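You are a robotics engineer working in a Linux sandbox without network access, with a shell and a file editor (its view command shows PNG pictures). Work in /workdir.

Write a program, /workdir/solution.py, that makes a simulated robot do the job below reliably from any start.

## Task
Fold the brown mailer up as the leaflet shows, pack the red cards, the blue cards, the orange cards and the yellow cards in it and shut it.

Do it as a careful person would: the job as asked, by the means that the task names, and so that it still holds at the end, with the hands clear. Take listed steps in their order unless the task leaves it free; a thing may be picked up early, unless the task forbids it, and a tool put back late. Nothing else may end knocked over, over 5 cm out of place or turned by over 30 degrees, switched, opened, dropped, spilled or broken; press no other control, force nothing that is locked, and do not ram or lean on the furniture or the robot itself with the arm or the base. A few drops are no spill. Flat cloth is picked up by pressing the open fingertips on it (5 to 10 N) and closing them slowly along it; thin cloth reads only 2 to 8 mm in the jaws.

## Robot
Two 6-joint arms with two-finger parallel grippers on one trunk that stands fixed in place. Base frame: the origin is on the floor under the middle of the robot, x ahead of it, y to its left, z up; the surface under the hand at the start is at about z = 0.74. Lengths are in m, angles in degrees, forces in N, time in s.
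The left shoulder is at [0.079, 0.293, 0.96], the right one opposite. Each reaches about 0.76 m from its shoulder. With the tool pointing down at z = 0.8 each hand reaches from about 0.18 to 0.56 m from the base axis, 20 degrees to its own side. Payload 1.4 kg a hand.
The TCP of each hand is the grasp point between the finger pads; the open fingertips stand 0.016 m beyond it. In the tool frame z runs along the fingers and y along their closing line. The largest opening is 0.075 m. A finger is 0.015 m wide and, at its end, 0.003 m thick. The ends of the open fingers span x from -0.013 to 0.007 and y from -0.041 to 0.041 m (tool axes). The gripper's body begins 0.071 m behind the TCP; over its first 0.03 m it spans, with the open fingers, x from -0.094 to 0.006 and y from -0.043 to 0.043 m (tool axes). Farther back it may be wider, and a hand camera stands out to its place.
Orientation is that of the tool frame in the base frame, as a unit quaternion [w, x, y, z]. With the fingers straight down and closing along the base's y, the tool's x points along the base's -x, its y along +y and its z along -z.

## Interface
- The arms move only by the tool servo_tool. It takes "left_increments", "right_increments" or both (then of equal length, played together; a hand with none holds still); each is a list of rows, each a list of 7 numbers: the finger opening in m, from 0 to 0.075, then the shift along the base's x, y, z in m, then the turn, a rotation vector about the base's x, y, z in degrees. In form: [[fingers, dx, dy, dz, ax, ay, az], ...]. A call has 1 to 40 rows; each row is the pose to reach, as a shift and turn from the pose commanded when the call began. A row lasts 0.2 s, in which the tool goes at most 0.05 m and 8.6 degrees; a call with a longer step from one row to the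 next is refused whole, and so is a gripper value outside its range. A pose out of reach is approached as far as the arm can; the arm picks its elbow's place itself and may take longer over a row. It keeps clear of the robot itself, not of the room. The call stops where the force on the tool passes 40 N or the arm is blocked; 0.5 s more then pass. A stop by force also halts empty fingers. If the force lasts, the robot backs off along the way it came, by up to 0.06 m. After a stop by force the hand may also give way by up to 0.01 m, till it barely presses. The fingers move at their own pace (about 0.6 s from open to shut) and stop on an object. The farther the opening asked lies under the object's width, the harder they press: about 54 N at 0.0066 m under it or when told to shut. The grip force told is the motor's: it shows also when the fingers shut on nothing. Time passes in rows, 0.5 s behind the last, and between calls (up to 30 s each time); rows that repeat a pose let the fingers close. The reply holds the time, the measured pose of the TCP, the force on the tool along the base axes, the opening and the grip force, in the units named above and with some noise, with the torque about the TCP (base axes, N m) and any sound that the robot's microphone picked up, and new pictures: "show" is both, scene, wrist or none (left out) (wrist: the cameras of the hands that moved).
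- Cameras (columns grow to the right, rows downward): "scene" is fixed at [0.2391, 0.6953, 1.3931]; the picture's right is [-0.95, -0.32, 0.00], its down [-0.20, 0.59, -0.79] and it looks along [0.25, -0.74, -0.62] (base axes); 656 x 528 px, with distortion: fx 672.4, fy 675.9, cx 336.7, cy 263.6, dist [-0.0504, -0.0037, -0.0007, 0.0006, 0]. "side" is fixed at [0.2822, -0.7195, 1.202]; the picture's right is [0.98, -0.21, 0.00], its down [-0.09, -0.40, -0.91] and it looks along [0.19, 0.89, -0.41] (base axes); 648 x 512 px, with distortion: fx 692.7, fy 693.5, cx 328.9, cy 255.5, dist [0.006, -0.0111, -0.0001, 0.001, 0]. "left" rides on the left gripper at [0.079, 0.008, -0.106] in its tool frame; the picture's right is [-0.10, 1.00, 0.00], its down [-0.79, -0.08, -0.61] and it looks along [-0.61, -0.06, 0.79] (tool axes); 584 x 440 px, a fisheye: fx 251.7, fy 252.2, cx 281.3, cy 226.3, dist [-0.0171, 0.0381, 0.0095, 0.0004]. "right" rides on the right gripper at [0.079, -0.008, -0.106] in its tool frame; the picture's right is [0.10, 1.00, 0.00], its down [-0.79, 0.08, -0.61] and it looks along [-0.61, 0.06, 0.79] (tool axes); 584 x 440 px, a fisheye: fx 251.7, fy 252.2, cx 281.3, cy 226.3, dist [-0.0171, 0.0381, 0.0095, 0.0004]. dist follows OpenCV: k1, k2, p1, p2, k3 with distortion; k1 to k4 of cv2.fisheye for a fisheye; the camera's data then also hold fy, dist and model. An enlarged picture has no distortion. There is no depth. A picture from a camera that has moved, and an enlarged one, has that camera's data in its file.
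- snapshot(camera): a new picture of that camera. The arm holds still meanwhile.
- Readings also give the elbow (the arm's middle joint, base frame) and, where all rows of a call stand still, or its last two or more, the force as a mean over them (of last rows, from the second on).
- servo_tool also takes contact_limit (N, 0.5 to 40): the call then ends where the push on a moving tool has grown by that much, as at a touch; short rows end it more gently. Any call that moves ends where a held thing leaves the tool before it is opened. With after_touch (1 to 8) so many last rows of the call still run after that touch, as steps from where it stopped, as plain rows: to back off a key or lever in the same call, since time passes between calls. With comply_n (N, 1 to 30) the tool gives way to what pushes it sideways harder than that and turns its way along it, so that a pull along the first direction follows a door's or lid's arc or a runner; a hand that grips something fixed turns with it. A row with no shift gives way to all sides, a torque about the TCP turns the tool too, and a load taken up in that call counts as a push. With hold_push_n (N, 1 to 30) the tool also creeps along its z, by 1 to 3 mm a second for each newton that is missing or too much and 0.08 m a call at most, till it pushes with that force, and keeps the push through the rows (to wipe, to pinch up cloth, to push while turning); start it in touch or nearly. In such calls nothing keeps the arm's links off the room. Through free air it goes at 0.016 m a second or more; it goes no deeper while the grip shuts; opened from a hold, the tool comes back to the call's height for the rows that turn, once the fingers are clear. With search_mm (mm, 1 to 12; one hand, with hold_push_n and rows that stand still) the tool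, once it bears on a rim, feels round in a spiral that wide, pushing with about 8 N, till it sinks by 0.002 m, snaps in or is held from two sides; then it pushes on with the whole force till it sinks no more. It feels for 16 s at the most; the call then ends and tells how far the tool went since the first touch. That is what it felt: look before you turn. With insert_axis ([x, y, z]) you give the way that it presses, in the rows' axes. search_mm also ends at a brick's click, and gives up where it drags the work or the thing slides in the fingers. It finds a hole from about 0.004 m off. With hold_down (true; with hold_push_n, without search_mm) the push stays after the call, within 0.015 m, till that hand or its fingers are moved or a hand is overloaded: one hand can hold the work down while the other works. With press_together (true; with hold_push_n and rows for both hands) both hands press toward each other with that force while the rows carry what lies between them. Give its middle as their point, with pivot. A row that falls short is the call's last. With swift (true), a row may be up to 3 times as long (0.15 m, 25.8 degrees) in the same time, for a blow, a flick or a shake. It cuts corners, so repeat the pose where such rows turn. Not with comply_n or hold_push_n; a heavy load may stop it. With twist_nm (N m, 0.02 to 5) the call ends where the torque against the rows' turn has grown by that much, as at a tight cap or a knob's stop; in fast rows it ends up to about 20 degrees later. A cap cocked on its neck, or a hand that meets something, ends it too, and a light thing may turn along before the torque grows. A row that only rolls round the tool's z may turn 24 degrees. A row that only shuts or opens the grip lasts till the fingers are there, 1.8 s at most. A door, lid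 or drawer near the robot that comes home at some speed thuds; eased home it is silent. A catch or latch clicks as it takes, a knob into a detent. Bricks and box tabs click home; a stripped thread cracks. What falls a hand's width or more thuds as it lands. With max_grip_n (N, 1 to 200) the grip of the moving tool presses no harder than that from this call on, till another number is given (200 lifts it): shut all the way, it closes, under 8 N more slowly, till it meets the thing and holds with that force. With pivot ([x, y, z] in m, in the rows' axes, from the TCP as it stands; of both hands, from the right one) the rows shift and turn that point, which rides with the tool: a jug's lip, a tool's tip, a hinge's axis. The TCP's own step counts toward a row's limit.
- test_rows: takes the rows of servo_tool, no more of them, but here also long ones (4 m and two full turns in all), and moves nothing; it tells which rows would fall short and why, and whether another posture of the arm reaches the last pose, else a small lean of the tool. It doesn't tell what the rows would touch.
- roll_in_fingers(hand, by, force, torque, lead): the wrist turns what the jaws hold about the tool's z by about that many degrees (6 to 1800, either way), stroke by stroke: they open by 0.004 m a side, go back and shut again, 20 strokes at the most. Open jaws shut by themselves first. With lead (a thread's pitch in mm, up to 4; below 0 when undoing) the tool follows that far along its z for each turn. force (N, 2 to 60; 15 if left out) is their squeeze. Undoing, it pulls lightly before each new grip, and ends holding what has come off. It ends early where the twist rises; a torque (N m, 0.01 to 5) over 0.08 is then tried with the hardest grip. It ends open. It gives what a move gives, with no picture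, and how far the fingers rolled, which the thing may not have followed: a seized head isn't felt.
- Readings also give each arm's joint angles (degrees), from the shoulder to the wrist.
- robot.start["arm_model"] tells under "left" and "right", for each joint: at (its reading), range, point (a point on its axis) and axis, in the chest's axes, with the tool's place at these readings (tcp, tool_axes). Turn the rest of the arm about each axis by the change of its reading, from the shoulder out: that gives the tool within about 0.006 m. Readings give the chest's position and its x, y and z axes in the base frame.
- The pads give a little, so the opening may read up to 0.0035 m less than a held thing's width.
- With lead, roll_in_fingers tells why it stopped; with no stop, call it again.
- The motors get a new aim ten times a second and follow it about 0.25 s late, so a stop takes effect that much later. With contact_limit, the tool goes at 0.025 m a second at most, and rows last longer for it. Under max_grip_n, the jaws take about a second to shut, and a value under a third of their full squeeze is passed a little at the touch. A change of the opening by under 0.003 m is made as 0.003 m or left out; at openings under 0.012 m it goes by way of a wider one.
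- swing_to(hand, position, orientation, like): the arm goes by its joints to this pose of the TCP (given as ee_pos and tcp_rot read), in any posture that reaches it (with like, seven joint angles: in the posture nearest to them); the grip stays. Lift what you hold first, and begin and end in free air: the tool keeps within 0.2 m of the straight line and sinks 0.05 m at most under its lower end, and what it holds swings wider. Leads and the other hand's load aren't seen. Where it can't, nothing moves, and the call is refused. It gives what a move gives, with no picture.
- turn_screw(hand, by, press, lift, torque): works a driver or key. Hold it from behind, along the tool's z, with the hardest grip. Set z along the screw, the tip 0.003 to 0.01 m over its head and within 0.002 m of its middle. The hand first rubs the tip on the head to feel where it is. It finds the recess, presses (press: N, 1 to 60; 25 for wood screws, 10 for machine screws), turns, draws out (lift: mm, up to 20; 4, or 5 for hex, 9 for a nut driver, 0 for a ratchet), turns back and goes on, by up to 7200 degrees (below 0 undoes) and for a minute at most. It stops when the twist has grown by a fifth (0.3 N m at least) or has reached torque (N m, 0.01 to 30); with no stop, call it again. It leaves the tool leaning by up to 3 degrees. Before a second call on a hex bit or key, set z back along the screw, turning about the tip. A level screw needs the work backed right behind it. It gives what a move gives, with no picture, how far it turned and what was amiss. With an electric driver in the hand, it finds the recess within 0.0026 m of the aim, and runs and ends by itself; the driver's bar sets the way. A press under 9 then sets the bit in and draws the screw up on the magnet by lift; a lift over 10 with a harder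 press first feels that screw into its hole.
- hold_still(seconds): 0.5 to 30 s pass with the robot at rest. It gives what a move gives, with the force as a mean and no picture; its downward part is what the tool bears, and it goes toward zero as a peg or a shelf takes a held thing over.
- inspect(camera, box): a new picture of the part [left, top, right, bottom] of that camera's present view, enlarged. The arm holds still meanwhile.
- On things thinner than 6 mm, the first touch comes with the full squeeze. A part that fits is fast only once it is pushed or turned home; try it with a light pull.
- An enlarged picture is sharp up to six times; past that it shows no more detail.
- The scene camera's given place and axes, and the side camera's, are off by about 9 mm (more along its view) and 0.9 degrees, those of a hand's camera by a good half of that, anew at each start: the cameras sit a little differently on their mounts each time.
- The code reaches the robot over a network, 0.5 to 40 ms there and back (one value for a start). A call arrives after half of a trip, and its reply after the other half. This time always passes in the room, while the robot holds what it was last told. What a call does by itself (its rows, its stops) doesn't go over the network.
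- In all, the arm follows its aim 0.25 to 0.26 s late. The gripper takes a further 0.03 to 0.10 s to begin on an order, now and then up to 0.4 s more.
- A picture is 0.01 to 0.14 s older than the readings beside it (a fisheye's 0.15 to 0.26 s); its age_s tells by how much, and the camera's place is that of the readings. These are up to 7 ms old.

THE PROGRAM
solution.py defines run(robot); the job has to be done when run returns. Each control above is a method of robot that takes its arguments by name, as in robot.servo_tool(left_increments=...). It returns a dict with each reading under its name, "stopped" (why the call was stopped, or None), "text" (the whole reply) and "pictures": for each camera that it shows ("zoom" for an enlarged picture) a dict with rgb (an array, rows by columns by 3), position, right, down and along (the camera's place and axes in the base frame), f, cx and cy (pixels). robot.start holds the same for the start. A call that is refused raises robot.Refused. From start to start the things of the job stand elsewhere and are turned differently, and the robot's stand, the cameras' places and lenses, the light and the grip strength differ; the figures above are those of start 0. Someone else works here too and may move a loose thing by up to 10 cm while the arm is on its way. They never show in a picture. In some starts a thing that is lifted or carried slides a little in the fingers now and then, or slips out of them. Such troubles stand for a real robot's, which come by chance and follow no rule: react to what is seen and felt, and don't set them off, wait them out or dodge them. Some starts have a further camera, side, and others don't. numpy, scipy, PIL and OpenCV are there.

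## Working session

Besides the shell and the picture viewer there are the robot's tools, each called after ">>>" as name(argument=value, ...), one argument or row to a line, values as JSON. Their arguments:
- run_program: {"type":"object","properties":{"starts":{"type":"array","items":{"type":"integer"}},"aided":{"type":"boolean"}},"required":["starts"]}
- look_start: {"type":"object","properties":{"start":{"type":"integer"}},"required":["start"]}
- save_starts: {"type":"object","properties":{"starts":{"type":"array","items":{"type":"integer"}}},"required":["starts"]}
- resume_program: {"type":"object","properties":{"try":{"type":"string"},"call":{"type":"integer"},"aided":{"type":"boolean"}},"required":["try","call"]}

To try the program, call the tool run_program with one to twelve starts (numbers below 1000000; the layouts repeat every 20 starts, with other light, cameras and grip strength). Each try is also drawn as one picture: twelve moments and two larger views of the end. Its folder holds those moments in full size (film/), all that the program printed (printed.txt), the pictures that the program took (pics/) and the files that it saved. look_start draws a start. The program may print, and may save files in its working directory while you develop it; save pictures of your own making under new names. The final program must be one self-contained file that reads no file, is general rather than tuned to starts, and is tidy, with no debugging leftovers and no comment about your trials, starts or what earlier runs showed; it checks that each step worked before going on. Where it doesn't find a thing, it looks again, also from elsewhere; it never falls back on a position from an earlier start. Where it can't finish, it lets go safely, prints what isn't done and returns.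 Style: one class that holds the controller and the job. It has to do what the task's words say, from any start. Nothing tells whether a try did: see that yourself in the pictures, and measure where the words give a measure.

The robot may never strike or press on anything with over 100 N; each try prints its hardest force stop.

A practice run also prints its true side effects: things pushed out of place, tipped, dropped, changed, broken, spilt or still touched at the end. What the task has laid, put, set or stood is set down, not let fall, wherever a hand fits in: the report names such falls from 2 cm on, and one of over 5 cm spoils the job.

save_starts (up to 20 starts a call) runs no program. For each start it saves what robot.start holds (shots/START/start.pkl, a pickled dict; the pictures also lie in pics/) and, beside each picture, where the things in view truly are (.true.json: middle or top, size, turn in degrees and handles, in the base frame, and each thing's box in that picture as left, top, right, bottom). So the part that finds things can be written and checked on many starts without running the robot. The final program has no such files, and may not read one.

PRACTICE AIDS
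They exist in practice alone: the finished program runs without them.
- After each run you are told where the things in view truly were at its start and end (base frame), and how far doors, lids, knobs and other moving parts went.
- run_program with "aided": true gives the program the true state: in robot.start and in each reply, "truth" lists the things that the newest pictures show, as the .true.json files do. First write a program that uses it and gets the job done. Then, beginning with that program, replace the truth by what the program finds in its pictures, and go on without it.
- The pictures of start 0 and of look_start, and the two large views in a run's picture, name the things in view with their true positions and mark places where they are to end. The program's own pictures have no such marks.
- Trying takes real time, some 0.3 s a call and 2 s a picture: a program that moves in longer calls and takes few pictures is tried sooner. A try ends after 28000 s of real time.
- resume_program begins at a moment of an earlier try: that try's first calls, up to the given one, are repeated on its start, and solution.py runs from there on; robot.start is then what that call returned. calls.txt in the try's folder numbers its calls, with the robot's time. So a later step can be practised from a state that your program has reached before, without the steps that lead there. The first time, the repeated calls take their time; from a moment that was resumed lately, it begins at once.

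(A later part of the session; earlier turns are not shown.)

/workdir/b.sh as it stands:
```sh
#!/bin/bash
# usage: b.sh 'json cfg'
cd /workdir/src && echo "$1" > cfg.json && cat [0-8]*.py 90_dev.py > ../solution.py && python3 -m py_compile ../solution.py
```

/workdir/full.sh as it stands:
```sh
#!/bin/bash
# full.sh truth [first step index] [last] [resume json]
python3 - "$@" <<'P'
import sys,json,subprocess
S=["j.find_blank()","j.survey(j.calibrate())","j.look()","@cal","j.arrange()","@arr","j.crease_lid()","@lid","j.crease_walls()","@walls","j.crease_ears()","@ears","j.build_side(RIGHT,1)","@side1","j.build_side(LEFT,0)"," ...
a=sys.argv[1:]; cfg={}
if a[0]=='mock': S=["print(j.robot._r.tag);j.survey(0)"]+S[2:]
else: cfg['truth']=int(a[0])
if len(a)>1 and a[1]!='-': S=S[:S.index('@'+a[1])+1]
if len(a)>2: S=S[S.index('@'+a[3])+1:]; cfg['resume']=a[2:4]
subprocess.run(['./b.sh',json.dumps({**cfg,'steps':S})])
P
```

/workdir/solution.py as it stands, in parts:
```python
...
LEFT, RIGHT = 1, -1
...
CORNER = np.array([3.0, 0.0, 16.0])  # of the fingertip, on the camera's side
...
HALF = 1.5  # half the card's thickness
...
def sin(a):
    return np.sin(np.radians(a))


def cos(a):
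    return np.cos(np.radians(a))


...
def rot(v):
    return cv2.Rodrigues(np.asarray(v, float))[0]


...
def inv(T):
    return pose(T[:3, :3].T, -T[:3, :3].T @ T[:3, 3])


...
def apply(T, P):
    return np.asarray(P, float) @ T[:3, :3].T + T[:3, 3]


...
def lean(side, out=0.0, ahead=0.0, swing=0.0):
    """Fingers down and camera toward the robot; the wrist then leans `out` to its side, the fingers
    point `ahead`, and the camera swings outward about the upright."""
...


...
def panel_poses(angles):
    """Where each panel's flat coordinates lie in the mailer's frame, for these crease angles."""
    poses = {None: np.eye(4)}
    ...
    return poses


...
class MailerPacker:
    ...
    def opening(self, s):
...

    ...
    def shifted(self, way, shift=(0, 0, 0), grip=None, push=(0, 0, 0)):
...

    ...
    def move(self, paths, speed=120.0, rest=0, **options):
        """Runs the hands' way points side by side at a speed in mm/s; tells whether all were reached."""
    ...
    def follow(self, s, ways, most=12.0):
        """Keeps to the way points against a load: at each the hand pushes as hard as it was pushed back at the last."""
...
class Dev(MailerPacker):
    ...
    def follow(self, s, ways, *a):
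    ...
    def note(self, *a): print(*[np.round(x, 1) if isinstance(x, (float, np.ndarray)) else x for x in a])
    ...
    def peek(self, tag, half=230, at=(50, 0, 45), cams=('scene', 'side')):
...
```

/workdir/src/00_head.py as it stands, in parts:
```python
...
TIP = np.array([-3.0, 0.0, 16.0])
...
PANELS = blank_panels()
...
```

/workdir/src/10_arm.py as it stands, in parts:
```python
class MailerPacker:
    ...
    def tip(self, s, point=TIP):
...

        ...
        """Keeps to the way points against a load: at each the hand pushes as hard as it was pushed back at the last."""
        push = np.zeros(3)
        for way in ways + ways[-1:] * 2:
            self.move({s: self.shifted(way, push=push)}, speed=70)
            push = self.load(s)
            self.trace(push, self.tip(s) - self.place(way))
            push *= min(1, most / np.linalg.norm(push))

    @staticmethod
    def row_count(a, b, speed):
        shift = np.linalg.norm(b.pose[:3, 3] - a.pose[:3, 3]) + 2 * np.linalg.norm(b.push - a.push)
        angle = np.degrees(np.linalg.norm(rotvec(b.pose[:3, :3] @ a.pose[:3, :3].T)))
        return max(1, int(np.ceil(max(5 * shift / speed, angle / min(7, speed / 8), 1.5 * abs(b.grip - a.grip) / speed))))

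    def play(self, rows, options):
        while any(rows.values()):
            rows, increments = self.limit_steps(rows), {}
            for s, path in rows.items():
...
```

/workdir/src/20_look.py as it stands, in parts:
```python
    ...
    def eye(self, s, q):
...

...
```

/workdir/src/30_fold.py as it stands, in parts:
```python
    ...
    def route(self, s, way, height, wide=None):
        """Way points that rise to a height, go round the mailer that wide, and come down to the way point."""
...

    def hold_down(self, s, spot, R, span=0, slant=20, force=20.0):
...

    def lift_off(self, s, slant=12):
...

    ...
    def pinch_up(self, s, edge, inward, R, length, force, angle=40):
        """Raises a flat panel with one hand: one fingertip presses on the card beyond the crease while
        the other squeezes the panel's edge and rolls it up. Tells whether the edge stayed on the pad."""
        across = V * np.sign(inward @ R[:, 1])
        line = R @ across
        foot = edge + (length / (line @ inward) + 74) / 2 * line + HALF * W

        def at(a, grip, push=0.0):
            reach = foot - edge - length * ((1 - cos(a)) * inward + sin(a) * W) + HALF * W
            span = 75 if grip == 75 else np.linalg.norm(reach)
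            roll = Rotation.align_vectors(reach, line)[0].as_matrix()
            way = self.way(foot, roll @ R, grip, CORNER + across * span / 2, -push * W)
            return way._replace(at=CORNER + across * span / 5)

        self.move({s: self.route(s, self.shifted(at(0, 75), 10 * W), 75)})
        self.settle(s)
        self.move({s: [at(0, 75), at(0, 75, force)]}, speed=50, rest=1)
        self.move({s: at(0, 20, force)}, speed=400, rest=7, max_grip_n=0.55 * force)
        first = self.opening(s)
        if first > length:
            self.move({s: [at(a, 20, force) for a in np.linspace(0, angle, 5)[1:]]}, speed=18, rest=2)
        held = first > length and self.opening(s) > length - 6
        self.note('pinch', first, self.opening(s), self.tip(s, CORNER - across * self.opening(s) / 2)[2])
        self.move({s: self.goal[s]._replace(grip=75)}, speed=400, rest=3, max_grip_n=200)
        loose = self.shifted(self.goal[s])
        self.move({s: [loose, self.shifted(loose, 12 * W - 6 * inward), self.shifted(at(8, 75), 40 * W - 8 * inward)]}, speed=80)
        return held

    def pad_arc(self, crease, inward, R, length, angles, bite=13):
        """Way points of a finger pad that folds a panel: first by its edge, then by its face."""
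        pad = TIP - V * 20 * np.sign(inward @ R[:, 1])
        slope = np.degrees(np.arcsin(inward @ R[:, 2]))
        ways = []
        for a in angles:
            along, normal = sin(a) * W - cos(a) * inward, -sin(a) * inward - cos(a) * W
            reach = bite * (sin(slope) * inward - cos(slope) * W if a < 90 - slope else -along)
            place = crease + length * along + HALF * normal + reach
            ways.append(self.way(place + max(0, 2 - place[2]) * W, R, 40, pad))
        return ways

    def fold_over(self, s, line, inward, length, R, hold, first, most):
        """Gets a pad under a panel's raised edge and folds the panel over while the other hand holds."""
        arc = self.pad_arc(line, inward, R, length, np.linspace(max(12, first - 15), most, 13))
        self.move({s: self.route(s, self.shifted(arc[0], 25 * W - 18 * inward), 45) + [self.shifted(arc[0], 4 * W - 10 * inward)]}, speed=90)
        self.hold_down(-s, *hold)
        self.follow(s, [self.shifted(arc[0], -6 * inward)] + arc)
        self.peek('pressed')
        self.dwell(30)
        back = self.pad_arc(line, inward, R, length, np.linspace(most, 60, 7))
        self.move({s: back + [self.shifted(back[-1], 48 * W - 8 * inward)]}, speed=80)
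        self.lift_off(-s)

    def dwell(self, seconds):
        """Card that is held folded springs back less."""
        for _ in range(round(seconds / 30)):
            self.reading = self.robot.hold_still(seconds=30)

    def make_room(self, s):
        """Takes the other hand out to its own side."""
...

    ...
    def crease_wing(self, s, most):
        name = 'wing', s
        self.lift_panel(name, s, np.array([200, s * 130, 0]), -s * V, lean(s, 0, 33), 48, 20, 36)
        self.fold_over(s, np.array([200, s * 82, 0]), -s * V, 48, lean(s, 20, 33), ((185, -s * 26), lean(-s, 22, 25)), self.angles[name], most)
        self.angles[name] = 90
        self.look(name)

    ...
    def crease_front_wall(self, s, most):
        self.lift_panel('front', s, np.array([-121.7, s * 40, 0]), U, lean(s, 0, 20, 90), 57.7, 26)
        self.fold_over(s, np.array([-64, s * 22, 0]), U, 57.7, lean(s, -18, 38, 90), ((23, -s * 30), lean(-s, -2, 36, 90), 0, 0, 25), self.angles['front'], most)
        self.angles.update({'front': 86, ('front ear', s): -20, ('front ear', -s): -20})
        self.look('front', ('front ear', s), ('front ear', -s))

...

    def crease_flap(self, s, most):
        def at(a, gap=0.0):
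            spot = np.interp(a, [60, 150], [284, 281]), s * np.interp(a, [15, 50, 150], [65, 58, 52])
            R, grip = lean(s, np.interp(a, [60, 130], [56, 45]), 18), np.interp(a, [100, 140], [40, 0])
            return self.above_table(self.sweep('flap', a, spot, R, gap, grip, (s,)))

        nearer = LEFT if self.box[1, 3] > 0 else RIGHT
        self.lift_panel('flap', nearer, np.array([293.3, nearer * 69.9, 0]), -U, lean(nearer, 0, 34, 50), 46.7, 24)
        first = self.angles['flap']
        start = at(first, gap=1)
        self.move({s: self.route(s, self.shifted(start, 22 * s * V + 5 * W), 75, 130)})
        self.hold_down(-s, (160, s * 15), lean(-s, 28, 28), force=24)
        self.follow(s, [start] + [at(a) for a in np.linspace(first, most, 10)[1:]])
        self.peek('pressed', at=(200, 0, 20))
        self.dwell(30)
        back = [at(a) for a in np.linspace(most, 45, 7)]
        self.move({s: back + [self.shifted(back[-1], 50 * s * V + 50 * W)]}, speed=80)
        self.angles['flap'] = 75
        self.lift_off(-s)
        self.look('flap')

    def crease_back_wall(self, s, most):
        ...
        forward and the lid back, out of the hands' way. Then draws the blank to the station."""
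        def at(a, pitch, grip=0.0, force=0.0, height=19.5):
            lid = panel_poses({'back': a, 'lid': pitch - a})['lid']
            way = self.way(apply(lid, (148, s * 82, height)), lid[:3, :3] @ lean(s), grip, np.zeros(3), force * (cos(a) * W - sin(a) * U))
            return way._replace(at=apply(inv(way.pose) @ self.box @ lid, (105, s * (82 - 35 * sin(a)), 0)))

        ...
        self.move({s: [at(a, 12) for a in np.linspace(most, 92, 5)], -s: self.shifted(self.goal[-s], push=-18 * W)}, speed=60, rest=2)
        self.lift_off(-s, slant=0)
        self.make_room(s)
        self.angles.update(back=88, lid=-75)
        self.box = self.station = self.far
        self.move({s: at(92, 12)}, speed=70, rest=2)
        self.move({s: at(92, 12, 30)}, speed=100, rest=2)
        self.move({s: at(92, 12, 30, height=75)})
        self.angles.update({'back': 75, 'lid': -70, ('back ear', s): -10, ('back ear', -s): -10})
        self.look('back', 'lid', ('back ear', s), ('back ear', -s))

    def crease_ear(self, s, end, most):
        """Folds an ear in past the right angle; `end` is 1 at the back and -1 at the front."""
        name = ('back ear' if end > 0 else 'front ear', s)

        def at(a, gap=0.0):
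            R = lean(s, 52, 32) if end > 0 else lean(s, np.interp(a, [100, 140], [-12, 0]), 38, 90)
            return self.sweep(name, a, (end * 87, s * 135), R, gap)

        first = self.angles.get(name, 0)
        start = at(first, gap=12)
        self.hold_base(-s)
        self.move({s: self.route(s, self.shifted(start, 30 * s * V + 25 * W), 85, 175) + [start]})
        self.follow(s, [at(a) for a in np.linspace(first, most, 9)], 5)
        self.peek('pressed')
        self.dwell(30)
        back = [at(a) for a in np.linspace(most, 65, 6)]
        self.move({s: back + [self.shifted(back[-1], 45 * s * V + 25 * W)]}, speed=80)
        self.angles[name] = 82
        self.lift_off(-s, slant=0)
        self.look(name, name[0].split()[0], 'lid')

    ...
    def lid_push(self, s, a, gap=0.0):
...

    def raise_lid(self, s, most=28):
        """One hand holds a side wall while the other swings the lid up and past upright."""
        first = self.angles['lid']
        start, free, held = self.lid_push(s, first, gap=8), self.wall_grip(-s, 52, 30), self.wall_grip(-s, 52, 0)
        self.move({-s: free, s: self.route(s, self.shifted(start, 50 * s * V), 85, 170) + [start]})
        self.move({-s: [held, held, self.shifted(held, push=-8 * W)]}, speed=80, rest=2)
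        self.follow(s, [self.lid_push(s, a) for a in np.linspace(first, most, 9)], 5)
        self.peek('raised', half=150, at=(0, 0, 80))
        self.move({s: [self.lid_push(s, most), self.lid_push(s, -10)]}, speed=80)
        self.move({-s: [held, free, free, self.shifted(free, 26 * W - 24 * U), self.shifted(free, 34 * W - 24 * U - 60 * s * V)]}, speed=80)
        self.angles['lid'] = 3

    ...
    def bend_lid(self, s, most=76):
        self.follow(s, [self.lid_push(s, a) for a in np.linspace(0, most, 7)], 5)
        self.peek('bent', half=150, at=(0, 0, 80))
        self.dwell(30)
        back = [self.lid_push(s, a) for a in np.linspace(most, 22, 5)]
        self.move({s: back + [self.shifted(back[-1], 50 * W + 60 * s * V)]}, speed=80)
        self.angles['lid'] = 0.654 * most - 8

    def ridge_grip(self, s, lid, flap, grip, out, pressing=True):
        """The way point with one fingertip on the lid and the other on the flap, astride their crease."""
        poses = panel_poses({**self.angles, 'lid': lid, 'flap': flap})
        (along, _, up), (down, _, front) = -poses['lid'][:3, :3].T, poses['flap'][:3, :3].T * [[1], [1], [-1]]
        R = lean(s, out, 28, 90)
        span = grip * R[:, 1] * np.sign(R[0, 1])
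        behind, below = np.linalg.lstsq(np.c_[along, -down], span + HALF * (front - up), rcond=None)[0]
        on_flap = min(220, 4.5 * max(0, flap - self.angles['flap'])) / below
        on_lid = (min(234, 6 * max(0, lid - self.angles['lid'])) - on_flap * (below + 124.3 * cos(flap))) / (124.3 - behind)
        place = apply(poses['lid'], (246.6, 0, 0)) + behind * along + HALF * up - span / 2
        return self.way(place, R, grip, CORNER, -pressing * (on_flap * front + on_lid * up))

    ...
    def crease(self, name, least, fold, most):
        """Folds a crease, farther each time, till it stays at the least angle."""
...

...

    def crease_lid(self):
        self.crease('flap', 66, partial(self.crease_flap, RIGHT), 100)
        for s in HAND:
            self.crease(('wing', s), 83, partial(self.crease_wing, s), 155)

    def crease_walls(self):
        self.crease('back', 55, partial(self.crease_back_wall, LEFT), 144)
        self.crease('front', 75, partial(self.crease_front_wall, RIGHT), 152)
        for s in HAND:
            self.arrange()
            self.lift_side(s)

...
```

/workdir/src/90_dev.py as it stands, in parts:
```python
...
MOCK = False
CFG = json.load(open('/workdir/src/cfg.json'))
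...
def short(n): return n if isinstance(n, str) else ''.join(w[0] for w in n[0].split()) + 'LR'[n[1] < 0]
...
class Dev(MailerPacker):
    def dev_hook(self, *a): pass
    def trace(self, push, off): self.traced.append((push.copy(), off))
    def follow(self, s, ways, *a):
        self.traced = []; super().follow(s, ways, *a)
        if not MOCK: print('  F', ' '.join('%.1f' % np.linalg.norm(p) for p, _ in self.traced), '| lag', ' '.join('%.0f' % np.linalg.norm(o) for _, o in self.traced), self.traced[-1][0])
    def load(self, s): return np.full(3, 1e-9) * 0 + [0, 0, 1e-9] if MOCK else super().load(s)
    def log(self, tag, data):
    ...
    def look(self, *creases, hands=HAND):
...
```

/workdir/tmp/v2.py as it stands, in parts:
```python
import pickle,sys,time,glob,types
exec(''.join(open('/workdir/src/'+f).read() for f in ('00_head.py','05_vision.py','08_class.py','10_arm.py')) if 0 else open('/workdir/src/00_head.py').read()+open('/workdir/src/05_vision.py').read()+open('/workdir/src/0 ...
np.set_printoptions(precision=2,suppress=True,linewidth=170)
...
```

View /workdir/start0/pics/000_scene.png

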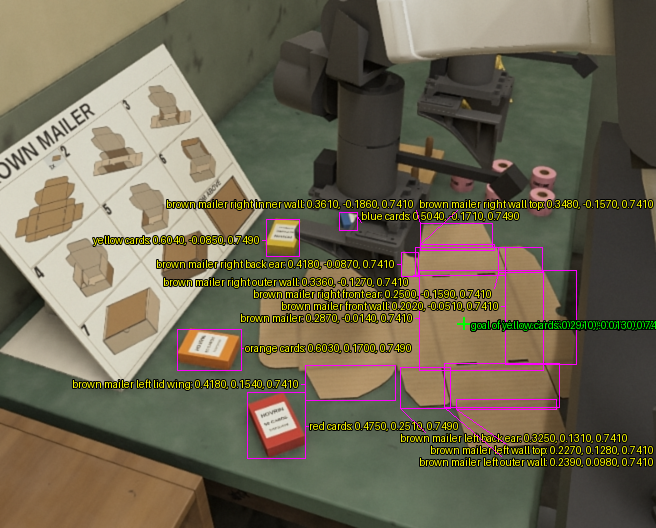

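```bash
cd /workdir; python3 - <<'P'
import re
p='src/30_fold.py'; t=open(p).read()
old=t[t.index("        across = V * np.sign(inward @ R[:, 1])\n        line"):t.index("        self.move({s: self.route(s, self.shifted(at(0, 75), 10 * W), 75)})")]
new='''        across = V * np.sign(inward @ R[:, 1])
        foot = edge + (length + 74) / 2 * inward + HALF * W

        def at(a, grip, push=0.0):
            reach = foot - edge - length * ((1 - cos(a)) * inward + sin(a) * W) + HALF * W
            span = 75 if grip == 75 else np.linalg.norm(reach)
            roll = rot(np.cross(W, inward) * np.arctan2(-reach[2], reach @ inward))
            way = self.way(foot, roll @ R, grip, CORNER + across * span / 2, -push * W)
            return way._replace(at=CORNER + across * span / 5)

'''
t=t.replace(old,new)
old=t[t.index("        nearer = LEFT if self.box[1, 3] > 0"):t.index("        self.follow(s, [start] + [at(a) for a in np.linspace(first, most, 10)[1:]])")]
new='''        first = max(15, self.angles.get('flap', 0))
        start = at(first, gap=1)
        self.move({s: self.route(s, self.shifted(start, 22 * s * V + 5 * W), 75, 130)})
        if self.angles.get('flap', 0) < 15:
            self.move({-s: self.route(-s, self.wing_grip(-s, 40, rise=58), 62) + [self.wing_grip(-s, 40)]})
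            self.move({-s: self.wing_grip(-s)}, speed=60, rest=4)
            self.move({-s: self.wing_grip(-s, pitch=2, rise=12)}, speed=60, rest=1)
            self.peek('lifted', at=(200, 0, 20))
            self.move({s: start}, speed=50, rest=1)
            self.move({-s: [self.wing_grip(-s, pitch=2, rise=3), self.wing_grip(-s, 30, pitch=2, rise=3)]}, speed=60, rest=2)
            self.move({-s: self.wing_grip(-s, 30, rise=58)})
        self.hold_down(-s, (160, s * 15), lean(-s, 28, 28), force=24)
        self.peek('held', at=(200, 0, 20))
'''
t=t.replace(old,new)
t=t.replace('''    def crease_flap(self, s, most):
''','''    def wing_grip(self, s, grip=0.0, back=0.0, pitch=0.0, rise=0.0, force=0.0):
        """The way point astride an upright wing, for the back wall's angle and the lid's pitch; the force bends the wall."""
        lid = panel_poses({'back': back, 'lid': pitch - back})['lid']
        way = self.way(apply(lid, (148, s * 82, 19.5 + rise)), lid[:3, :3] @ lean(s), grip, np.zeros(3), force * (cos(back) * W - sin(back) * U))
        return way._replace(at=apply(inv(way.pose) @ self.box @ lid, (105, s * (82 - 35 * sin(back)), 0)))

    def crease_flap(self, s, most):
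        """One hand lifts a flat lid by its wing, so that the other gets a finger under the flap."""
''')
old=t[t.index("        def at(a, pitch, grip=0.0, force=0.0, height=19.5):"):t.index("        self.angles.update({'back': 75, 'lid': -70")]
new='''        at = partial(self.wing_grip, s)
        R, first = lean(-s, 12, 34, 90), self.angles.get('back', 0)
        pitch = first + self.angles.get('lid', 0)
        self.move({s: self.route(s, at(40, first, pitch, 58), 62) + [at(40, first, pitch)]})
        self.hold_down(-s, (-22, -s * 21), R, slant=0, force=26)
        self.move({s: at(0, first, pitch)}, speed=60, rest=4)
        self.note('wing grip', self.opening(s))
        arc = np.linspace(first, most, 10)[1:]
        force = np.interp(arc, [30, 70], [9.5, 7.3])
        self.move({s: [at(0, a, a / 12, 0, f) for a, f in zip(arc, force)],
                   -s: [self.shifted(self.goal[-s], push=0.85 * f * sin(a) * U - 26 * W) for a, f in zip(arc, force)]}, speed=60, rest=2)
        self.peek('z')
        self.dwell(30)
        self.move({s: [at(0, a, 12) for a in np.linspace(most, 92, 5)], -s: self.shifted(self.goal[-s], push=-18 * W)}, speed=60, rest=2)
        self.lift_off(-s, slant=0)
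        self.make_room(s)
        self.angles.update(back=88, lid=-75)
        self.box = self.station = self.far
        self.move({s: at(0, 92, 12)}, speed=70, rest=2)
        self.move({s: at(30, 92, 12)}, speed=100, rest=2)
        self.move({s: at(30, 92, 12, 55)})
'''
t=t.replace(old,new)
old=t[t.index("        self.crease('flap', 66, partial"):t.index("    def crease_walls(self):")]
new='''        self.crease(('wing', LEFT), 83, partial(self.crease_wing, LEFT), 155)
        self.crease('flap', 66, partial(self.crease_flap, RIGHT), 115)
        self.crease(('wing', RIGHT), 83, partial(self.crease_wing, RIGHT), 155)

'''
t=t.replace(old,new)
open(p,'w').write(t)
P
./full.sh 2 walls 074_start5 arr; grep -c . solution.py
```

```text
1291
```

>>> resume_program(
  try="074_start5",
  call=127,
  aided=true,
)

```text
start 5: the program ran to its end; ended at 757 s after 297 calls; force stops 0; side effects: none; picture: runs/080_start5/film.png
truly, at the start (base frame, m): brown mailer middle [0.296, 0.005, 0.741], turned -88.0 degrees; red cards middle [0.421, 0.218, 0.749], turned 1.0 degrees; brown mailer inside top [0.3, 0.005, 0.743], turned -88.0 degrees; blue cards middle [0.458, -0.214, 0.749], turned -128.0 degrees; orange cards middle [0.586, 0.201, 0.749], turned 42.0 degrees; yellow cards middle [0.581, -0.212, 0.749], turned 127.0 degrees; pink ticket roll middle [0.31, -0.432, 0.755], turned -15.0 degrees; pink ticket roll middle [0.238, -0.433, 0.755], turned -65.0 degrees; pink ticket roll middle [0.372, -0.388, 0.755], turned 10.0 degrees; pink ticket roll middle [0.306, -0.358, 0.755], turned -40.0 degrees; pink ticket roll middle [0.234, -0.36, 0.755], turned -90.0 degrees; peg stand middle [0.497, -0.39, 0.767], turned -90.0 degrees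; brown mailer left inner wall middle [0.291, 0.192, 0.741], turned to 0.0 degrees (shut 90.0, open 0.0); brown mailer right inner wall middle [0.301, -0.182, 0.741], turned to 0.0 degrees (shut 90.0, open 0.0); brown mailer left wall top middle [0.292, 0.16, 0.741], turned to 0.0 degrees (shut 90.0, open 0.0); brown mailer right wall top middle [0.3, -0.15, 0.741], turned to 0.0 degrees (shut 90.0, open 0.0)
truly, at the end (base frame, m): brown mailer middle [0.391, -0.016, 0.742], turned -90.0 degrees; red cards middle [0.5, 0.22, 0.749], turned 16.0 degrees; brown mailer inside top [0.395, -0.016, 0.743], turned -90.0 degrees; blue cards middle [0.496, -0.261, 0.749], turned -30.0 degrees; orange cards middle [0.586, 0.201, 0.749], turned 42.0 degrees; yellow cards middle [0.581, -0.212, 0.749], turned 127.0 degrees; brown mailer right front ear middle [0.313, -0.13, 0.77], turned to -30.8 degrees (shut 90.0, open 0.0); brown mailer left front ear middle [0.314, 0.099, 0.77], turned to -30.8 degrees (shut 90.0, open 0.0); brown mailer left inner wall middle [0.392, 0.171, 0.747], turned to 9.9 degrees (shut 90.0, open 0.0); brown mailer right inner wall middle [0.39, -0.202, 0.746], turned to 8.7 degrees (shut 90.0, open 0.0); brown mailer right wall top middle [0.391, -0.17, 0.742], turned to 0.4 degrees (shut 90.0, open 0.0); brown mailer left wall top middle [0.392, 0.139, 0.742], turned to 0.2 degrees (shut 90.0, open 0.0); brown mailer right outer wall middle [0.391, -0.138, 0.742], turned to -0.0 degrees (shut 90.0, open 0.0); brown mailer left outer wall middle [0.391, 0.107, 0.742], turned to 0.0 degrees (shut 90.0, open 0.0); brown mailer right back ear middle [0.464, -0.134, 0.767], turned to -1.1 degrees (shut 90.0, open 0.0); brown mailer left back ear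 middle [0.465, 0.103, 0.767], turned to -1.1 degrees (shut 90.0, open 0.0)
truly, parts that move: brown mailer left inner wall turns from 90 (shut) to 0 (open) degrees: 0 at the start, -0.1 to 30.7 on the way, 9.9 at the end; brown mailer right inner wall turns from 90 (shut) to 0 (open) degrees: 0 at the start, 0 to 29.4 on the way, 8.7 at the end; brown mailer left wall top turns from 90 (shut) to 0 (open) degrees: 0 at the start, 0 to 7.7 on the way, 0.2 at the end; brown mailer right wall top turns from 90 (shut) to 0 (open) degrees: 0 at the start, 0 to 12.8 on the way, 0.4 at the end; brown mailer right outer wall turns from 90 (shut) to 0 (open) degrees: -0 at the start, -0.1 to 0.1 on the way, -0 at the end; brown mailer left outer wall turns from 90 (shut) to 0 (open) degrees: -0 at the start, -0.1 to 0.1 on the way, 0 at the end; brown mailer right back ear turns from 90 (shut) to 0 (open) degrees: 0 at the start, -7 to 0.1 on the way, -1.1 at the end; brown mailer right front ear turns from 90 (shut) to 0 (open) degrees: 0 at the start, -56.3 to 0.8 on the way, -30.8 at the end
pinch 61.3 52.9 23.0
#143 look 0.85 at [276. -18.] -0 err [-0.1 -0. ] -0.0 wL 12
  F 3.3 8.5 11.2 8.3 6.6 5.9 3.7 2.7 2.8 2.6 2.6 2.4 2.4 2.6 2.9 2.1 | lag 4 8 10 9 13 10 13 6 3 3 3 5 5 6 6 5 [-0.3 -1.6 -1.4]
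#164 t207 pressed: wL 160 off [-0.3 -0.2] 0.1 tilt 0
#174 look 0.77 at [275. -18.] -0 err [-0.3  0. ] -0.0 wL 96
#180 t260 lifted: wL 90 off [-0.6  3.5] -0.2 tilt 2
#187 t269 held: flap 11 off [-0.8  3.2] 0.0 tilt 0
  F 0.9 1.6 2.8 5.2 7.5 8.2 9.5 3.5 0.8 0.5 0.4 0.4 | lag 5 5 8 13 11 8 7 55 16 5 5 3 [ 0.1  0.2 -0.3]
#201 t280 pressed: flap 36 off [-1.6  2.7] 0.5 tilt 0
#211 look 0.76 at [275. -16.] 0 err [ 0.1 -0.2] -0.1 flap 26
#216 t334 held: flap 27 off [0.1 0. ] -0.0 tilt 0
  F 0.4 0.7 1.4 2.7 4.3 4.7 4.6 5.1 6.0 4.7 4.5 3.9 | lag 3 3 6 8 8 7 15 14 13 14 12 7 [-1.  -1.1 -3.6]
#230 t344 pressed: flap 134 off [0.1 0.1] -0.1 tilt 0
#240 look 0.73 at [275. -16.] 0 err [0.1 0. ] -0.1 flap 79
pinch 60.5 54.6 23.3
#255 look 0.75 at [277. -18.] -0 err [-0.4 -0. ] -0.0 wR 11
  F 3.0 6.6 6.3 3.2 5.2 4.2 3.7 3.8 3.1 3.4 2.9 2.9 2.7 3.1 3.2 3.1 | lag 4 5 5 10 8 13 3 2 3 2 4 3 3 3 3 3 [ 0.7  2.  -2.2]
#276 t432 pressed: wL 91 wR 163 off [-0.1 -0.1] 0.0 tilt 0
#286 look 0.67 at [278. -18.] -0 err [-0.2  0.2] 0.1 wR 100
== checkpoint lid call 286
wing grip 2.0
#293 t489 z: back 138 beL -6 beR -6 lid -125 off [-0.6  0.4] 0.5 tilt 0
#307 look 0.70 at [385. -16.] -1 err [ 0.4 -0.4] -0.2 back 73 lid -71 beL -1(-1) beR -1(-1)
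pinch 63.3 59.4 30.7
#321 look 0.68 at [383. -16.] -1 err [-0.1 -0.3] 0.0 front 15
  F 10.3 24.5 11.8 4.7 4.8 6.9 8.3 5.7 5.3 5.6 4.8 1.7 0.2 0.3 0.2 0.3 | lag 5 8 10 7 7 9 12 13 8 5 12 36 14 1 1 1 [ 0.  -0.3  0. ]
#342 t584 pressed: front 62 off [-0.1  0. ] -0.0 tilt 0
#352 look 0.66 at [383. -17.] -1 err [-0.3 -0.3] 0.0 front 51 feR 0(-0) feL 0(+0)
  F 0.4 1.0 0.2 0.3 0.7 1.0 2.6 3.3 4.1 3.9 3.0 7.2 14.0 20.7 19.7 17.7 | lag 1 1 2 0 3 4 6 3 2 2 13 19 18 19 19 19 [  8.9   5.8 -14.1]
#373 t648 pressed: feL -51 feR -51 front 153 off [ 0.4 -0. ] 0.2 tilt 0
#383 look 0.56 at [383. -16.] -0 err [-0.2  0.2] -0.1 front 94 feR -31(-1) feL -31(+25)
pinch 66.1 56.6 32.0
#397 look 0.58 at [384. -16.] -0 err [-0.3 -0.5] -0.0 iL 10(-0)
pinch 65.5 35.0 19.0
#411 look 0.57 at [384. -16.] -1 err [-0.  -0.3] -0.2 iR 3(-0)
pinch 65.8 58.8 32.8
#424 look 0.58 at [384. -19.] -1 err [-0.6 -0.6] -0.1 iR 9(+0)
== checkpoint walls call 424
END t 755
```

```bash
cd /workdir; python3 - <<'P'
p='src/10_arm.py'; t=open(p).read()
old=t[t.index("    def follow(self, s, ways"):t.index("    @staticmethod\n    def row_count")]
t=t.replace(old,'')
open(p,'w').write(t)

p='src/30_fold.py'; t=open(p).read()
old=t[t.index("    def pad_arc(self"):t.index("    def dwell(self")]
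new='''    def bend(self, s, panel, at, first, most, limit=12.0, steepest=180.0):
        """Folds a crease with the way points at(angle). The arm is soft, so at each step it pushes as hard
        as it was pushed back at the last, a little toward the crease so as not to slip off the edge."""
        angles = np.linspace(first, most, round((most - first) / 3) + 2)
        ways, axis = [at(a) for a in angles], PANELS[panel].axis
        places = np.array([self.place(way) for way in ways])
        pushes = [panel_poses({**self.angles, panel: a + max(12, 90 - a - steepest)})[panel][:3, 2] for a in angles]
        reached, force = 0, 0.0
        self.move({s: ways[0]}, speed=60)
        for _ in range(30):
            ahead = min(reached + 4, len(ways) - 1)
            self.move({s: self.shifted(ways[ahead], push=force * pushes[ahead])}, speed=70)
            reached = np.linalg.norm(places - self.tip(s), axis=1).argmin()
            force = max(0, self.load(s) @ pushes[reached])
            self.trace(panel, angles[reached], force, panel_poses({**self.angles, panel: angles[reached]})[panel][:3, :3].T @ (self.tip(s) - places[reached]))
            if reached > len(ways) - 3 or force > limit:
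                return angles[reached]
        return angles[reached]

    def set_crease(self, s, panel, at, first, most, rest, away, **options):
        """Folds a crease, holds it so that it springs back less, and takes the finger away."""
        most = self.bend(s, panel, at, first, most, **options)
        self.peek('pressed', at=(100, 0, 20))
        self.dwell(30)
        back = [at(a) for a in np.linspace(max(most, rest), rest, 7)]
        self.move({s: back + [self.shifted(back[-1], away)]}, speed=80)
        self.angles[panel] = max(first, 0.654 * most - 8)

    def fold_over(self, s, panel, crease, length, R, hold, most):
        """Gets a pad behind a panel's raised edge and folds the panel over while the other hand holds:
        first by its edge, then by its face."""
        inward, first = np.cross(PANELS[panel].axis, W), max(12, self.angles[panel] - 15)
        pad, slope = TIP - V * 20 * np.sign(inward @ R[:, 1]), np.degrees(np.arcsin(inward @ R[:, 2]))

        def at(a):
            along, normal = sin(a) * W - cos(a) * inward, -sin(a) * inward - cos(a) * W
            bite = 14 * (sin(slope) * inward - cos(slope) * W if a < 90 - slope else -along)
            place = crease + length * along + HALF * normal + bite
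            return self.way(place + max(0, 2 - place[2]) * W, R, 40, pad)

        self.move({s: self.route(s, self.shifted(at(first), 25 * W - 18 * inward), 45) + [self.shifted(at(first), 4 * W - 10 * inward)]}, speed=90)
        self.hold_down(-s, *hold)
        self.move({s: self.shifted(at(first), -6 * inward)}, speed=60)
        self.set_crease(s, panel, at, first, most, 60, 48 * W - 8 * inward, steepest=slope + 20)
        self.lift_off(-s)

'''
t=t.replace(old,new)
t=t.replace('''        self.fold_over(s, np.array([200, s * 82, 0]), -s * V, 48, lean(s, 20, 33), ((185, -s * 26), lean(-s, 22, 25)), self.angles[name], most)
        self.angles[name] = 90
''','''        self.fold_over(s, name, np.array([200, s * 82, 0]), 48, lean(s, 20, 33), ((185, -s * 26), lean(-s, 22, 25)), most)
''')
t=t.replace('''        self.fold_over(s, np.array([-64, s * 22, 0]), U, 57.7, lean(s, -18, 38, 90), ((23, -s * 30), lean(-s, -2, 36, 90), 0, 0, 25), self.angles['front'], most)
        self.angles.update({'front': 86, ('front ear', s): -20, ('front ear', -s): -20})
''','''        self.fold_over(s, 'front', np.array([-64, s * 22, 0]), 57.7, lean(s, -18, 38, 90), ((23, -s * 30), lean(-s, -2, 36, 90), 0, 0, 25), most)
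        self.angles.update({('front ear', s): -20, ('front ear', -s): -20})
''')
old=t[t.index("        self.follow(s, [start] + [at(a) for a in np.linspace(first, most, 10)[1:]])"):t.index("        self.lift_off(-s)\n        self.look('flap')")]
t=t.replace(old,"        self.set_crease(s, 'flap', at, first, most, 45, 50 * s * V + 50 * W)\n")
t=t.replace("spot = np.interp(a, [60, 150], [284, 281]), s * np.interp(a, [15, 50, 150], [65, 58, 52])","spot = np.interp(a, [25, 70], [282, 275]), s * np.interp(a, [15, 50, 150], [63, 59, 54])")
old=t[t.index("        self.follow(s, [at(a) for a in np.linspace(first, most, 9)], 5)"):t.index("        self.lift_off(-s, slant=0)\n        self.look(name, name[0]")]
t=t.replace(old,"        self.set_crease(s, name, at, first, most, 65, 45 * s * V + 25 * W, limit=6)\n")
t=t.replace("        self.follow(s, [self.lid_push(s, a) for a in np.linspace(first, most, 9)], 5)\n","        self.bend(s, 'lid', partial(self.lid_push, s), first, most, 6)\n")
old=t[t.index("        self.follow(s, [self.lid_push(s, a) for a in np.linspace(0, most, 7)], 5)"):t.index("    def ridge_grip")]
t=t.replace(old,"        self.set_crease(s, 'lid', partial(self.lid_push, s), 0, most, 22, 50 * W + 60 * s * V, limit=6)\n\n")
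open(p,'w').write(t)

p='src/90_dev.py'; t=open(p).read()
old=t[t.index("    def trace(self, push, off)"):t.index("    def load(self, s): return np.full")]
new='''    def trace(self, panel, a, f, off):
        true = ''
        if CFG.get('truth', 1) and not MOCK and len(self.traced) % 3 == 2: self.peek(None, at=apply(panel_poses(self.angles)[panel], PANELS[panel].point), cams=('scene',)); true = '=%.0f' % self.fresh.get(panel, -99)
        self.traced.append('%.0f%s/%.1f(%.0f,%.0f)' % (a, true, f, *off[:2]))
    def bend(self, s, panel, *a, **k):
        self.traced = []; r = super().bend(s, panel, *a, **k)
        if not MOCK: print('  B', short(panel), ' '.join(self.traced))
        return r
'''
t=t.replace(old,new)
open(p,'w').write(t)
P
python3 -c "
import numpy as np
U,V,W=np.eye(3)
print(np.cross(V,W), np.cross(U,W), np.cross(-U,W))"
grep -n follow src/*.py; ./full.sh 2 ears 074_start5 arr
```

```text
[1. 0. 0.] [ 0. -1.  0.] [0. 1. 0.]
```

>>> resume_program(
  try="074_start5",
  call=127,
  aided=true,
)

```text
start 5: the program ran to its end; ended at 589 s after 305 calls; force stops 0; side effects: none; picture: runs/081_start5/film.png
truly, at the start (base frame, m): brown mailer middle [0.296, 0.005, 0.741], turned -88.0 degrees; red cards middle [0.421, 0.218, 0.749], turned 1.0 degrees; brown mailer inside top [0.3, 0.005, 0.743], turned -88.0 degrees; blue cards middle [0.458, -0.214, 0.749], turned -128.0 degrees; orange cards middle [0.586, 0.201, 0.749], turned 42.0 degrees; yellow cards middle [0.581, -0.212, 0.749], turned 127.0 degrees; pink ticket roll middle [0.31, -0.432, 0.755], turned -15.0 degrees; pink ticket roll middle [0.238, -0.433, 0.755], turned -65.0 degrees; pink ticket roll middle [0.372, -0.388, 0.755], turned 10.0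 degrees; pink ticket roll middle [0.306, -0.358, 0.755], turned -40.0 degrees; pink ticket roll middle [0.234, -0.36, 0.755], turned -90.0 degrees; peg stand middle [0.497, -0.39, 0.767], turned -90.0 degrees; brown mailer left inner wall middle [0.291, 0.192, 0.741], turned to 0.0 degrees (shut 90.0, open 0.0); brown mailer right inner wall middle [0.301, -0.182, 0.741], turned to 0.0 degrees (shut 90.0, open 0.0); brown mailer left wall top middle [0.292, 0.16, 0.741], turned to 0.0 degrees (shut 90.0, open 0.0); brown mailer right wall top middle [0.3, -0.15, 0.741], turned to 0.0 degrees (shut 90.0, open 0.0)
truly, at the end (base frame, m): brown mailer middle [0.281, -0.009, 0.742], turned -90.0 degrees; red cards middle [0.5, 0.22, 0.749], turned 16.0 degrees; brown mailer inside top [0.285, -0.009, 0.743], turned -90.0 degrees; blue cards middle [0.496, -0.261, 0.749], turned -30.0 degrees; orange cards middle [0.586, 0.201, 0.749], turned 42.0 degrees; yellow cards middle [0.581, -0.212, 0.749], turned 127.0 degrees; brown mailer right inner wall middle [0.28, -0.195, 0.742], turned to -0.0 degrees (shut 90.0, open 0.0); brown mailer left inner wall middle [0.282, 0.178, 0.742], turned to 0.1 degrees (shut 90.0, open 0.0); brown mailer right wall top middle [0.28, -0.164, 0.742], turned to 0.2 degrees (shut 90.0, open 0.0); brown mailer left wall top middle [0.282, 0.146, 0.742], turned to 0.3 degrees (shut 90.0, open 0.0); brown mailer right outer wall middle [0.28, -0.131, 0.742], turned to 0.2 degrees (shut 90.0, open 0.0); brown mailer left outer wall middle [0.282, 0.114, 0.742], turned to 0.1 degrees (shut 90.0, open 0.0); brown mailer right back ear middle [0.372, -0.128, 0.742], turned to 0.1 degrees (shut 90.0, open 0.0); brown mailer left front ear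 middle [0.19, 0.11, 0.742], turned to 0.5 degrees (shut 90.0, open 0.0); brown mailer left back ear middle [0.373, 0.109, 0.742], turned to 0.1 degrees (shut 90.0, open 0.0); brown mailer right front ear middle [0.188, -0.127, 0.742], turned to 1.1 degrees (shut 90.0, open 0.0)
truly, parts that move: brown mailer left inner wall turns from 90 (shut) to 0 (open) degrees: 0 at the start, 0 to 0.1 on the way, 0.1 at the end; brown mailer right inner wall turns from 90 (shut) to 0 (open) degrees: 0 at the start, 0 to 0 on the way, -0 at the end; brown mailer left wall top turns from 90 (shut) to 0 (open) degrees: 0 at the start, 0 to 0.3 on the way, 0.3 at the end; brown mailer right wall top turns from 90 (shut) to 0 (open) degrees: 0 at the start, 0 to 0.2 on the way, 0.2 at the end; brown mailer right outer wall turns from 90 (shut) to 0 (open) degrees: -0 at the start, -0 to 0.2 on the way, 0.2 at the end; brown mailer left outer wall turns from 90 (shut) to 0 (open) degrees: -0 at the start, -0 to 0.2 on the way, 0.1 at the end; brown mailer right back ear turns from 90 (shut) to 0 (open) degrees: 0 at the start, 0 to 0.1 on the way, 0.1 at the end; brown mailer right front ear turns from 90 (shut) to 0 (open) degrees: 0 at the start, 0 to 1.1 on the way, 1.1 at the end
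] 0.4 tilt 0
  B flap 24/0.6(4,-3) 24/1.7(4,-3) 24=11/2.8(4,-3) 24/3.9(4,-3) 24/5.2(3,-3) 24=12/6.4(3,-2) 24/7.4(2,-3) 24/8.3(3,-2) 24=13/9.1(2,-2) 24/9.6(2,-2) 36/10.0(3,-3) 41=20/10.2(-1,-4) 15/8.5(-7,-3) 15/4.8(-7,-4) 15=15/1.3(-7,-5) 15/0.0(-7,-5) 15/0.0(-7,-6) 15=15/0.0(-7,-6) 15/0.0(-7,-6) 15/0.0(-7,-6) 15=15/0.0(-7,-6) 15/0.0(-7,-6) 15/0.0(-7,-6) 15=15/0.0(-7,-6) 15/0.0(-7,-6) 15/0.0(-7,-6) 15=15/0.0(-7,-6) 15/0.0(-7,-6) 15/0.0(-7,-6) 15=15/0.0(-7,-6)
#232 t292 pressed:  off [-2.1  4.6] -0.1 tilt 0
#242 look 0.77 at [273. -15.] -1 err [0. 0.] -0.1 flap 5
#248 t346 lifted: flap 6 off [0.9 1.8] 0.3 tilt 2
#255 t355 held: flap 15 off [1.7 1.9] 0.3 tilt 0
  B flap 24/0.4(2,-2) 24/1.2(2,-2) 24=16/2.0(2,-2) 24/2.7(2,-1) 24/3.4(1,-1) 24=16/4.1(1,-1) 24/4.9(1,-1) 24/5.7(1,-1) 24=16/6.2(1,-1) 18/6.4(1,-1) 18/6.1(1,-1) 18=17/5.9(1,-1) 18/5.5(1,-1) 18/5.3(1,-1) 18=17/5.1(1,-1) 18/4.9(1,-1) 18/4.5(1,-1) 18=17/4.2(1,-1) 18/3.9(1,-1) 18/3.6(2,-1) 18=17/3.3(1,-1) 18/3.0(1,-1) 18/2.7(1,-2) 18=17/2.3(1,-2) 18/1.9(1,-2) 18/1.5(1,-2) 18=17/1.1(1,-2) 18/0.7(2,-2) 18/0.3(1,-2) 18=17/0.0(2,-2)
#298 t380 pressed:  off [1.7 1.9] 0.3 tilt 0
#308 look 0.76 at [275. -13.] -1 err [ 0.2 -0.2] -0.0 flap 5
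#314 t434 lifted: flap 5 off [0.2 1.7] 0.1 tilt 2
#321 t443 held: flap 16 off [-0.7  1.9] 0.3 tilt 0
  B flap 24/1.0(4,-3) 24/2.5(4,-2) 24=16/4.0(4,-2) 24/5.1(4,-2) 24/6.1(4,-2) 24=18/6.8(3,-2) 24/7.4(3,-1) 35/8.0(3,-2) 41=24/9.0(2,-3) 47/10.0(0,-4) 53/10.7(-1,-5) 56=39/10.4(-6,-7) 56/9.8(-13,-9) 15/6.2(-17,-5) 15=19/0.9(-12,-6) 15/0.0(-11,-7) 15/0.0(-3,-5) 15=16/0.0(3,-4) 15/0.0(3,-4) 15/0.0(3,-4) 15=16/0.0(3,-4) 15/0.0(3,-4) 15/0.0(3,-4) 15=16/0.0(3,-4) 15/0.0(3,-4) 15/0.0(3,-4) 15=16/0.0(3,-4) 15/0.0(3,-4) 15/0.0(3,-4) 15=16/0.0(3,-4)
#364 t468 pressed:  off [-1.5  2.6] 0.2 tilt 0
#374 look 0.76 at [274. -11.] -1 err [-0.2 -0.2] -0.1 flap 15
#379 t521 held:  off [-0.1 -0. ] 0.1 tilt 0
  B flap 18/0.0(4,-5) 18/0.0(4,-5) 18=16/0.0(4,-5) 18/0.0(4,-5) 18/0.0(4,-5) 18=16/0.0(4,-5) 18/0.0(4,-5) 18/0.0(4,-5) 18=16/0.0(4,-5) 18/0.0(4,-5) 18/0.0(4,-5) 18=16/0.0(4,-5) 18/0.0(4,-5) 18/0.0(4,-5) 18=16/0.0(4,-5) 18/0.0(4,-5) 18/0.0(4,-5) 18=16/0.0(4,-5) 18/0.0(4,-5) 18/0.0(4,-5) 18=16/0.0(4,-5) 18/0.0(4,-5) 18/0.0(4,-5) 18=16/0.0(4,-5) 18/0.0(4,-5) 18/0.0(4,-5) 18=16/0.0(4,-5) 18/0.0(4,-5) 18/0.0(4,-5) 18=16/0.0(4,-5)
#422 t546 pressed:  off [-0.1 -0. ] 0.1 tilt 0
#432 look 0.78 at [274. -11.] -1 err [ 0.2 -0.4] -0.1 flap 15
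SETBACK j.crease_lid() a crease does not stay folded
END t 588
```

```bash
cd /workdir; head -8 runs/081_start5/printed.txt; ls runs/073_start3 runs/081_start5 | grep -v 'z[0-9]\|log_' | head -30; grep -n "def crease_flap" -A32 runs/073_start3/solution.py 2>/dev/null; cat tmp/pk.py
```

```text
pinch 58.8 50.1 21.4
#143 look 0.86 at [275. -20.] -1 err [-0.1  0.1] -0.1 wL 11
  B wL 24/0.0(2,4) 30/1.1(2,5) 35=24/2.1(2,5) 41/2.9(2,6) 44/3.9(2,6) 62=53/4.5(4,6) 94/3.1(4,7) 111/3.3(3,6) 123=126/3.4(3,5) 137/2.6(2,2) 149/2.1(3,1) 152=158/2.3(3,1)
#166 t205 pressed:  off [0.  0.2] -0.0 tilt 0
#176 look 0.77 at [275. -20.] -1 err [-0.1 -0.2] -0.1 wL 98
#182 t258 lifted: wL 89 off [-0.1  2.4] -0.0 tilt 2
#189 t267 held: flap 11 off [-0.1  2.6] 0.4 tilt 0
  B flap 24/0.6(4,-3) 24/1.7(4,-3) 24=11/2.8(4,-3) 24/3.9(4,-3) 24/5.2(3,-3) 24=12/6.4(3,-2) 24/7.4(2,-3) 24/8.3(3,-2) 24=13/9.1(2,-2) 24/9.6(2,-2) 36/10.0(3,-3) 41=20/10.2(-1,-4) 15/8.5(-7,-3) 15/4.8(-7,-4) 15=15/1.3(-7,-5) 15/0.0(-7,-5) 15/0.0(-7,-6) 15=15/0.0(-7,-6) 15/0.0(-7,-6) 15/0.0(-7,-6) 15=15/0.0(-7,-6) 15/0.0(-7,-6) 15/0.0(-7,-6) 15=15/0.0(-7,-6) 15/0.0(-7,-6) 15/0.0(-7,-6) 15=15/0.0(-7,-6) 15/0.0(-7,-6) 15/0.0(-7,-6) 15=15/0.0(-7,-6)
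runs/073_start3:
calls.txt
ck_arr.pkl
ck_cal.pkl
ck_lid.pkl
film
film.png
pics
printed.txt
solution.py

runs/081_start5:
calls.txt
film
film.png
pics
printed.txt
solution.py
1073:    def crease_flap(self, s, most):
1074-        def at(a, push=0.0, gap=0.0):
1075-            spot = np.interp(a, [60, 150], [284, 281]), s * np.interp(a, [15, 50, 150], [65, 58, 52])
1076-            R, grip = lean(s, np.interp(a, [60, 130], [56, 45]), 18), np.interp(a, [100, 140], [40, 0])
1077-            return self.above_table(self.sweep('flap', a, 'flap', spot, R, push, gap, grip, (s,), True))
1078-
1079-        self.lift_panel('flap', s, np.array([298, s * 40, 0]), -U, lean(s, 0, 38, 90), 51.4, 24, 36)
1080-        first = self.angles['flap']
1081-        start = at(first, gap=1)
1082-        self.move({s: self.route(s, self.shifted(start, 22 * s * V + 5 * W), 75, 130)})
1083-        self.hold_down(-s, (160, s * 15), lean(-s, 28, 28), force=24)
1084-        self.move({s: [start] + [at(a, np.interp(a - first, [0, 25], [0, 6.5])) for a in np.linspace(first, most, 16)]}, speed=50, rest=3)
1085-        self.peek('pressed', at=(200, 0, 20))
1086-        self.dwell(30)
1087-        back = [at(a) for a in np.linspace(most, 45, 7)]
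1088-        self.move({s: back + [self.shifted(back[-1], 50 * s * V + 50 * W)]}, speed=80)
1089-        self.angles['flap'] = 75
1090-        self.lift_off(-s)
1091-        self.look('flap')
1092-
1093-    def crease_back_wall(self, s, most):
1094-        """Takes the lid by a wing and carries it over the base, nearly level: that folds the back wall
1095-        forward and the lid back, out of the hands' way. Then draws the blank to the station."""
1096-        def at(a, pitch, grip=0.0, force=0.0, height=19.5):
1097-            lid = panel_poses({'back': a, 'lid': pitch - a})['lid']
1098-            way = self.way(apply(lid, (148, s * 82, height)), lid[:3, :3] @ lean(s), grip, np.zeros(3), force * (cos(a) * W - sin(a) * U))
1099-            return way._replace(at=apply(inv(way.pose) @ self.box @ lid, (105, s * (82 - 35 * sin(a)), 0)))
1100-
1101-        R, first = lean(-s, 12, 34, 90), self.angles.get('back', 0)
1102-        pitch = first + self.angles.get('lid', 0)
1103-        self.move({s: self.route(s, at(first, pitch, 40, height=78), 62) + [at(first, pitch, 40)]})
1104-        self.hold_down(-s, (-22, -s * 21), R, slant=0, force=26)
1105-        self.move({s: at(first, pitch)}, speed=60, rest=4)
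"""pk.py run cols scale call... : montage of the zooms taken at these call numbers"""
import sys,glob; sys.path.insert(0,'/workdir/tmp'); from mont import mont
run=glob.glob('/workdir/runs/%s*'%sys.argv[1])[0]
C=list(map(int,sys.argv[4:])); mont([run+'/z%d.jpg'%c for c in C],int(sys.argv[2]),'/workdir/tmp/m1.png',float(sys.argv[3]),C)
```

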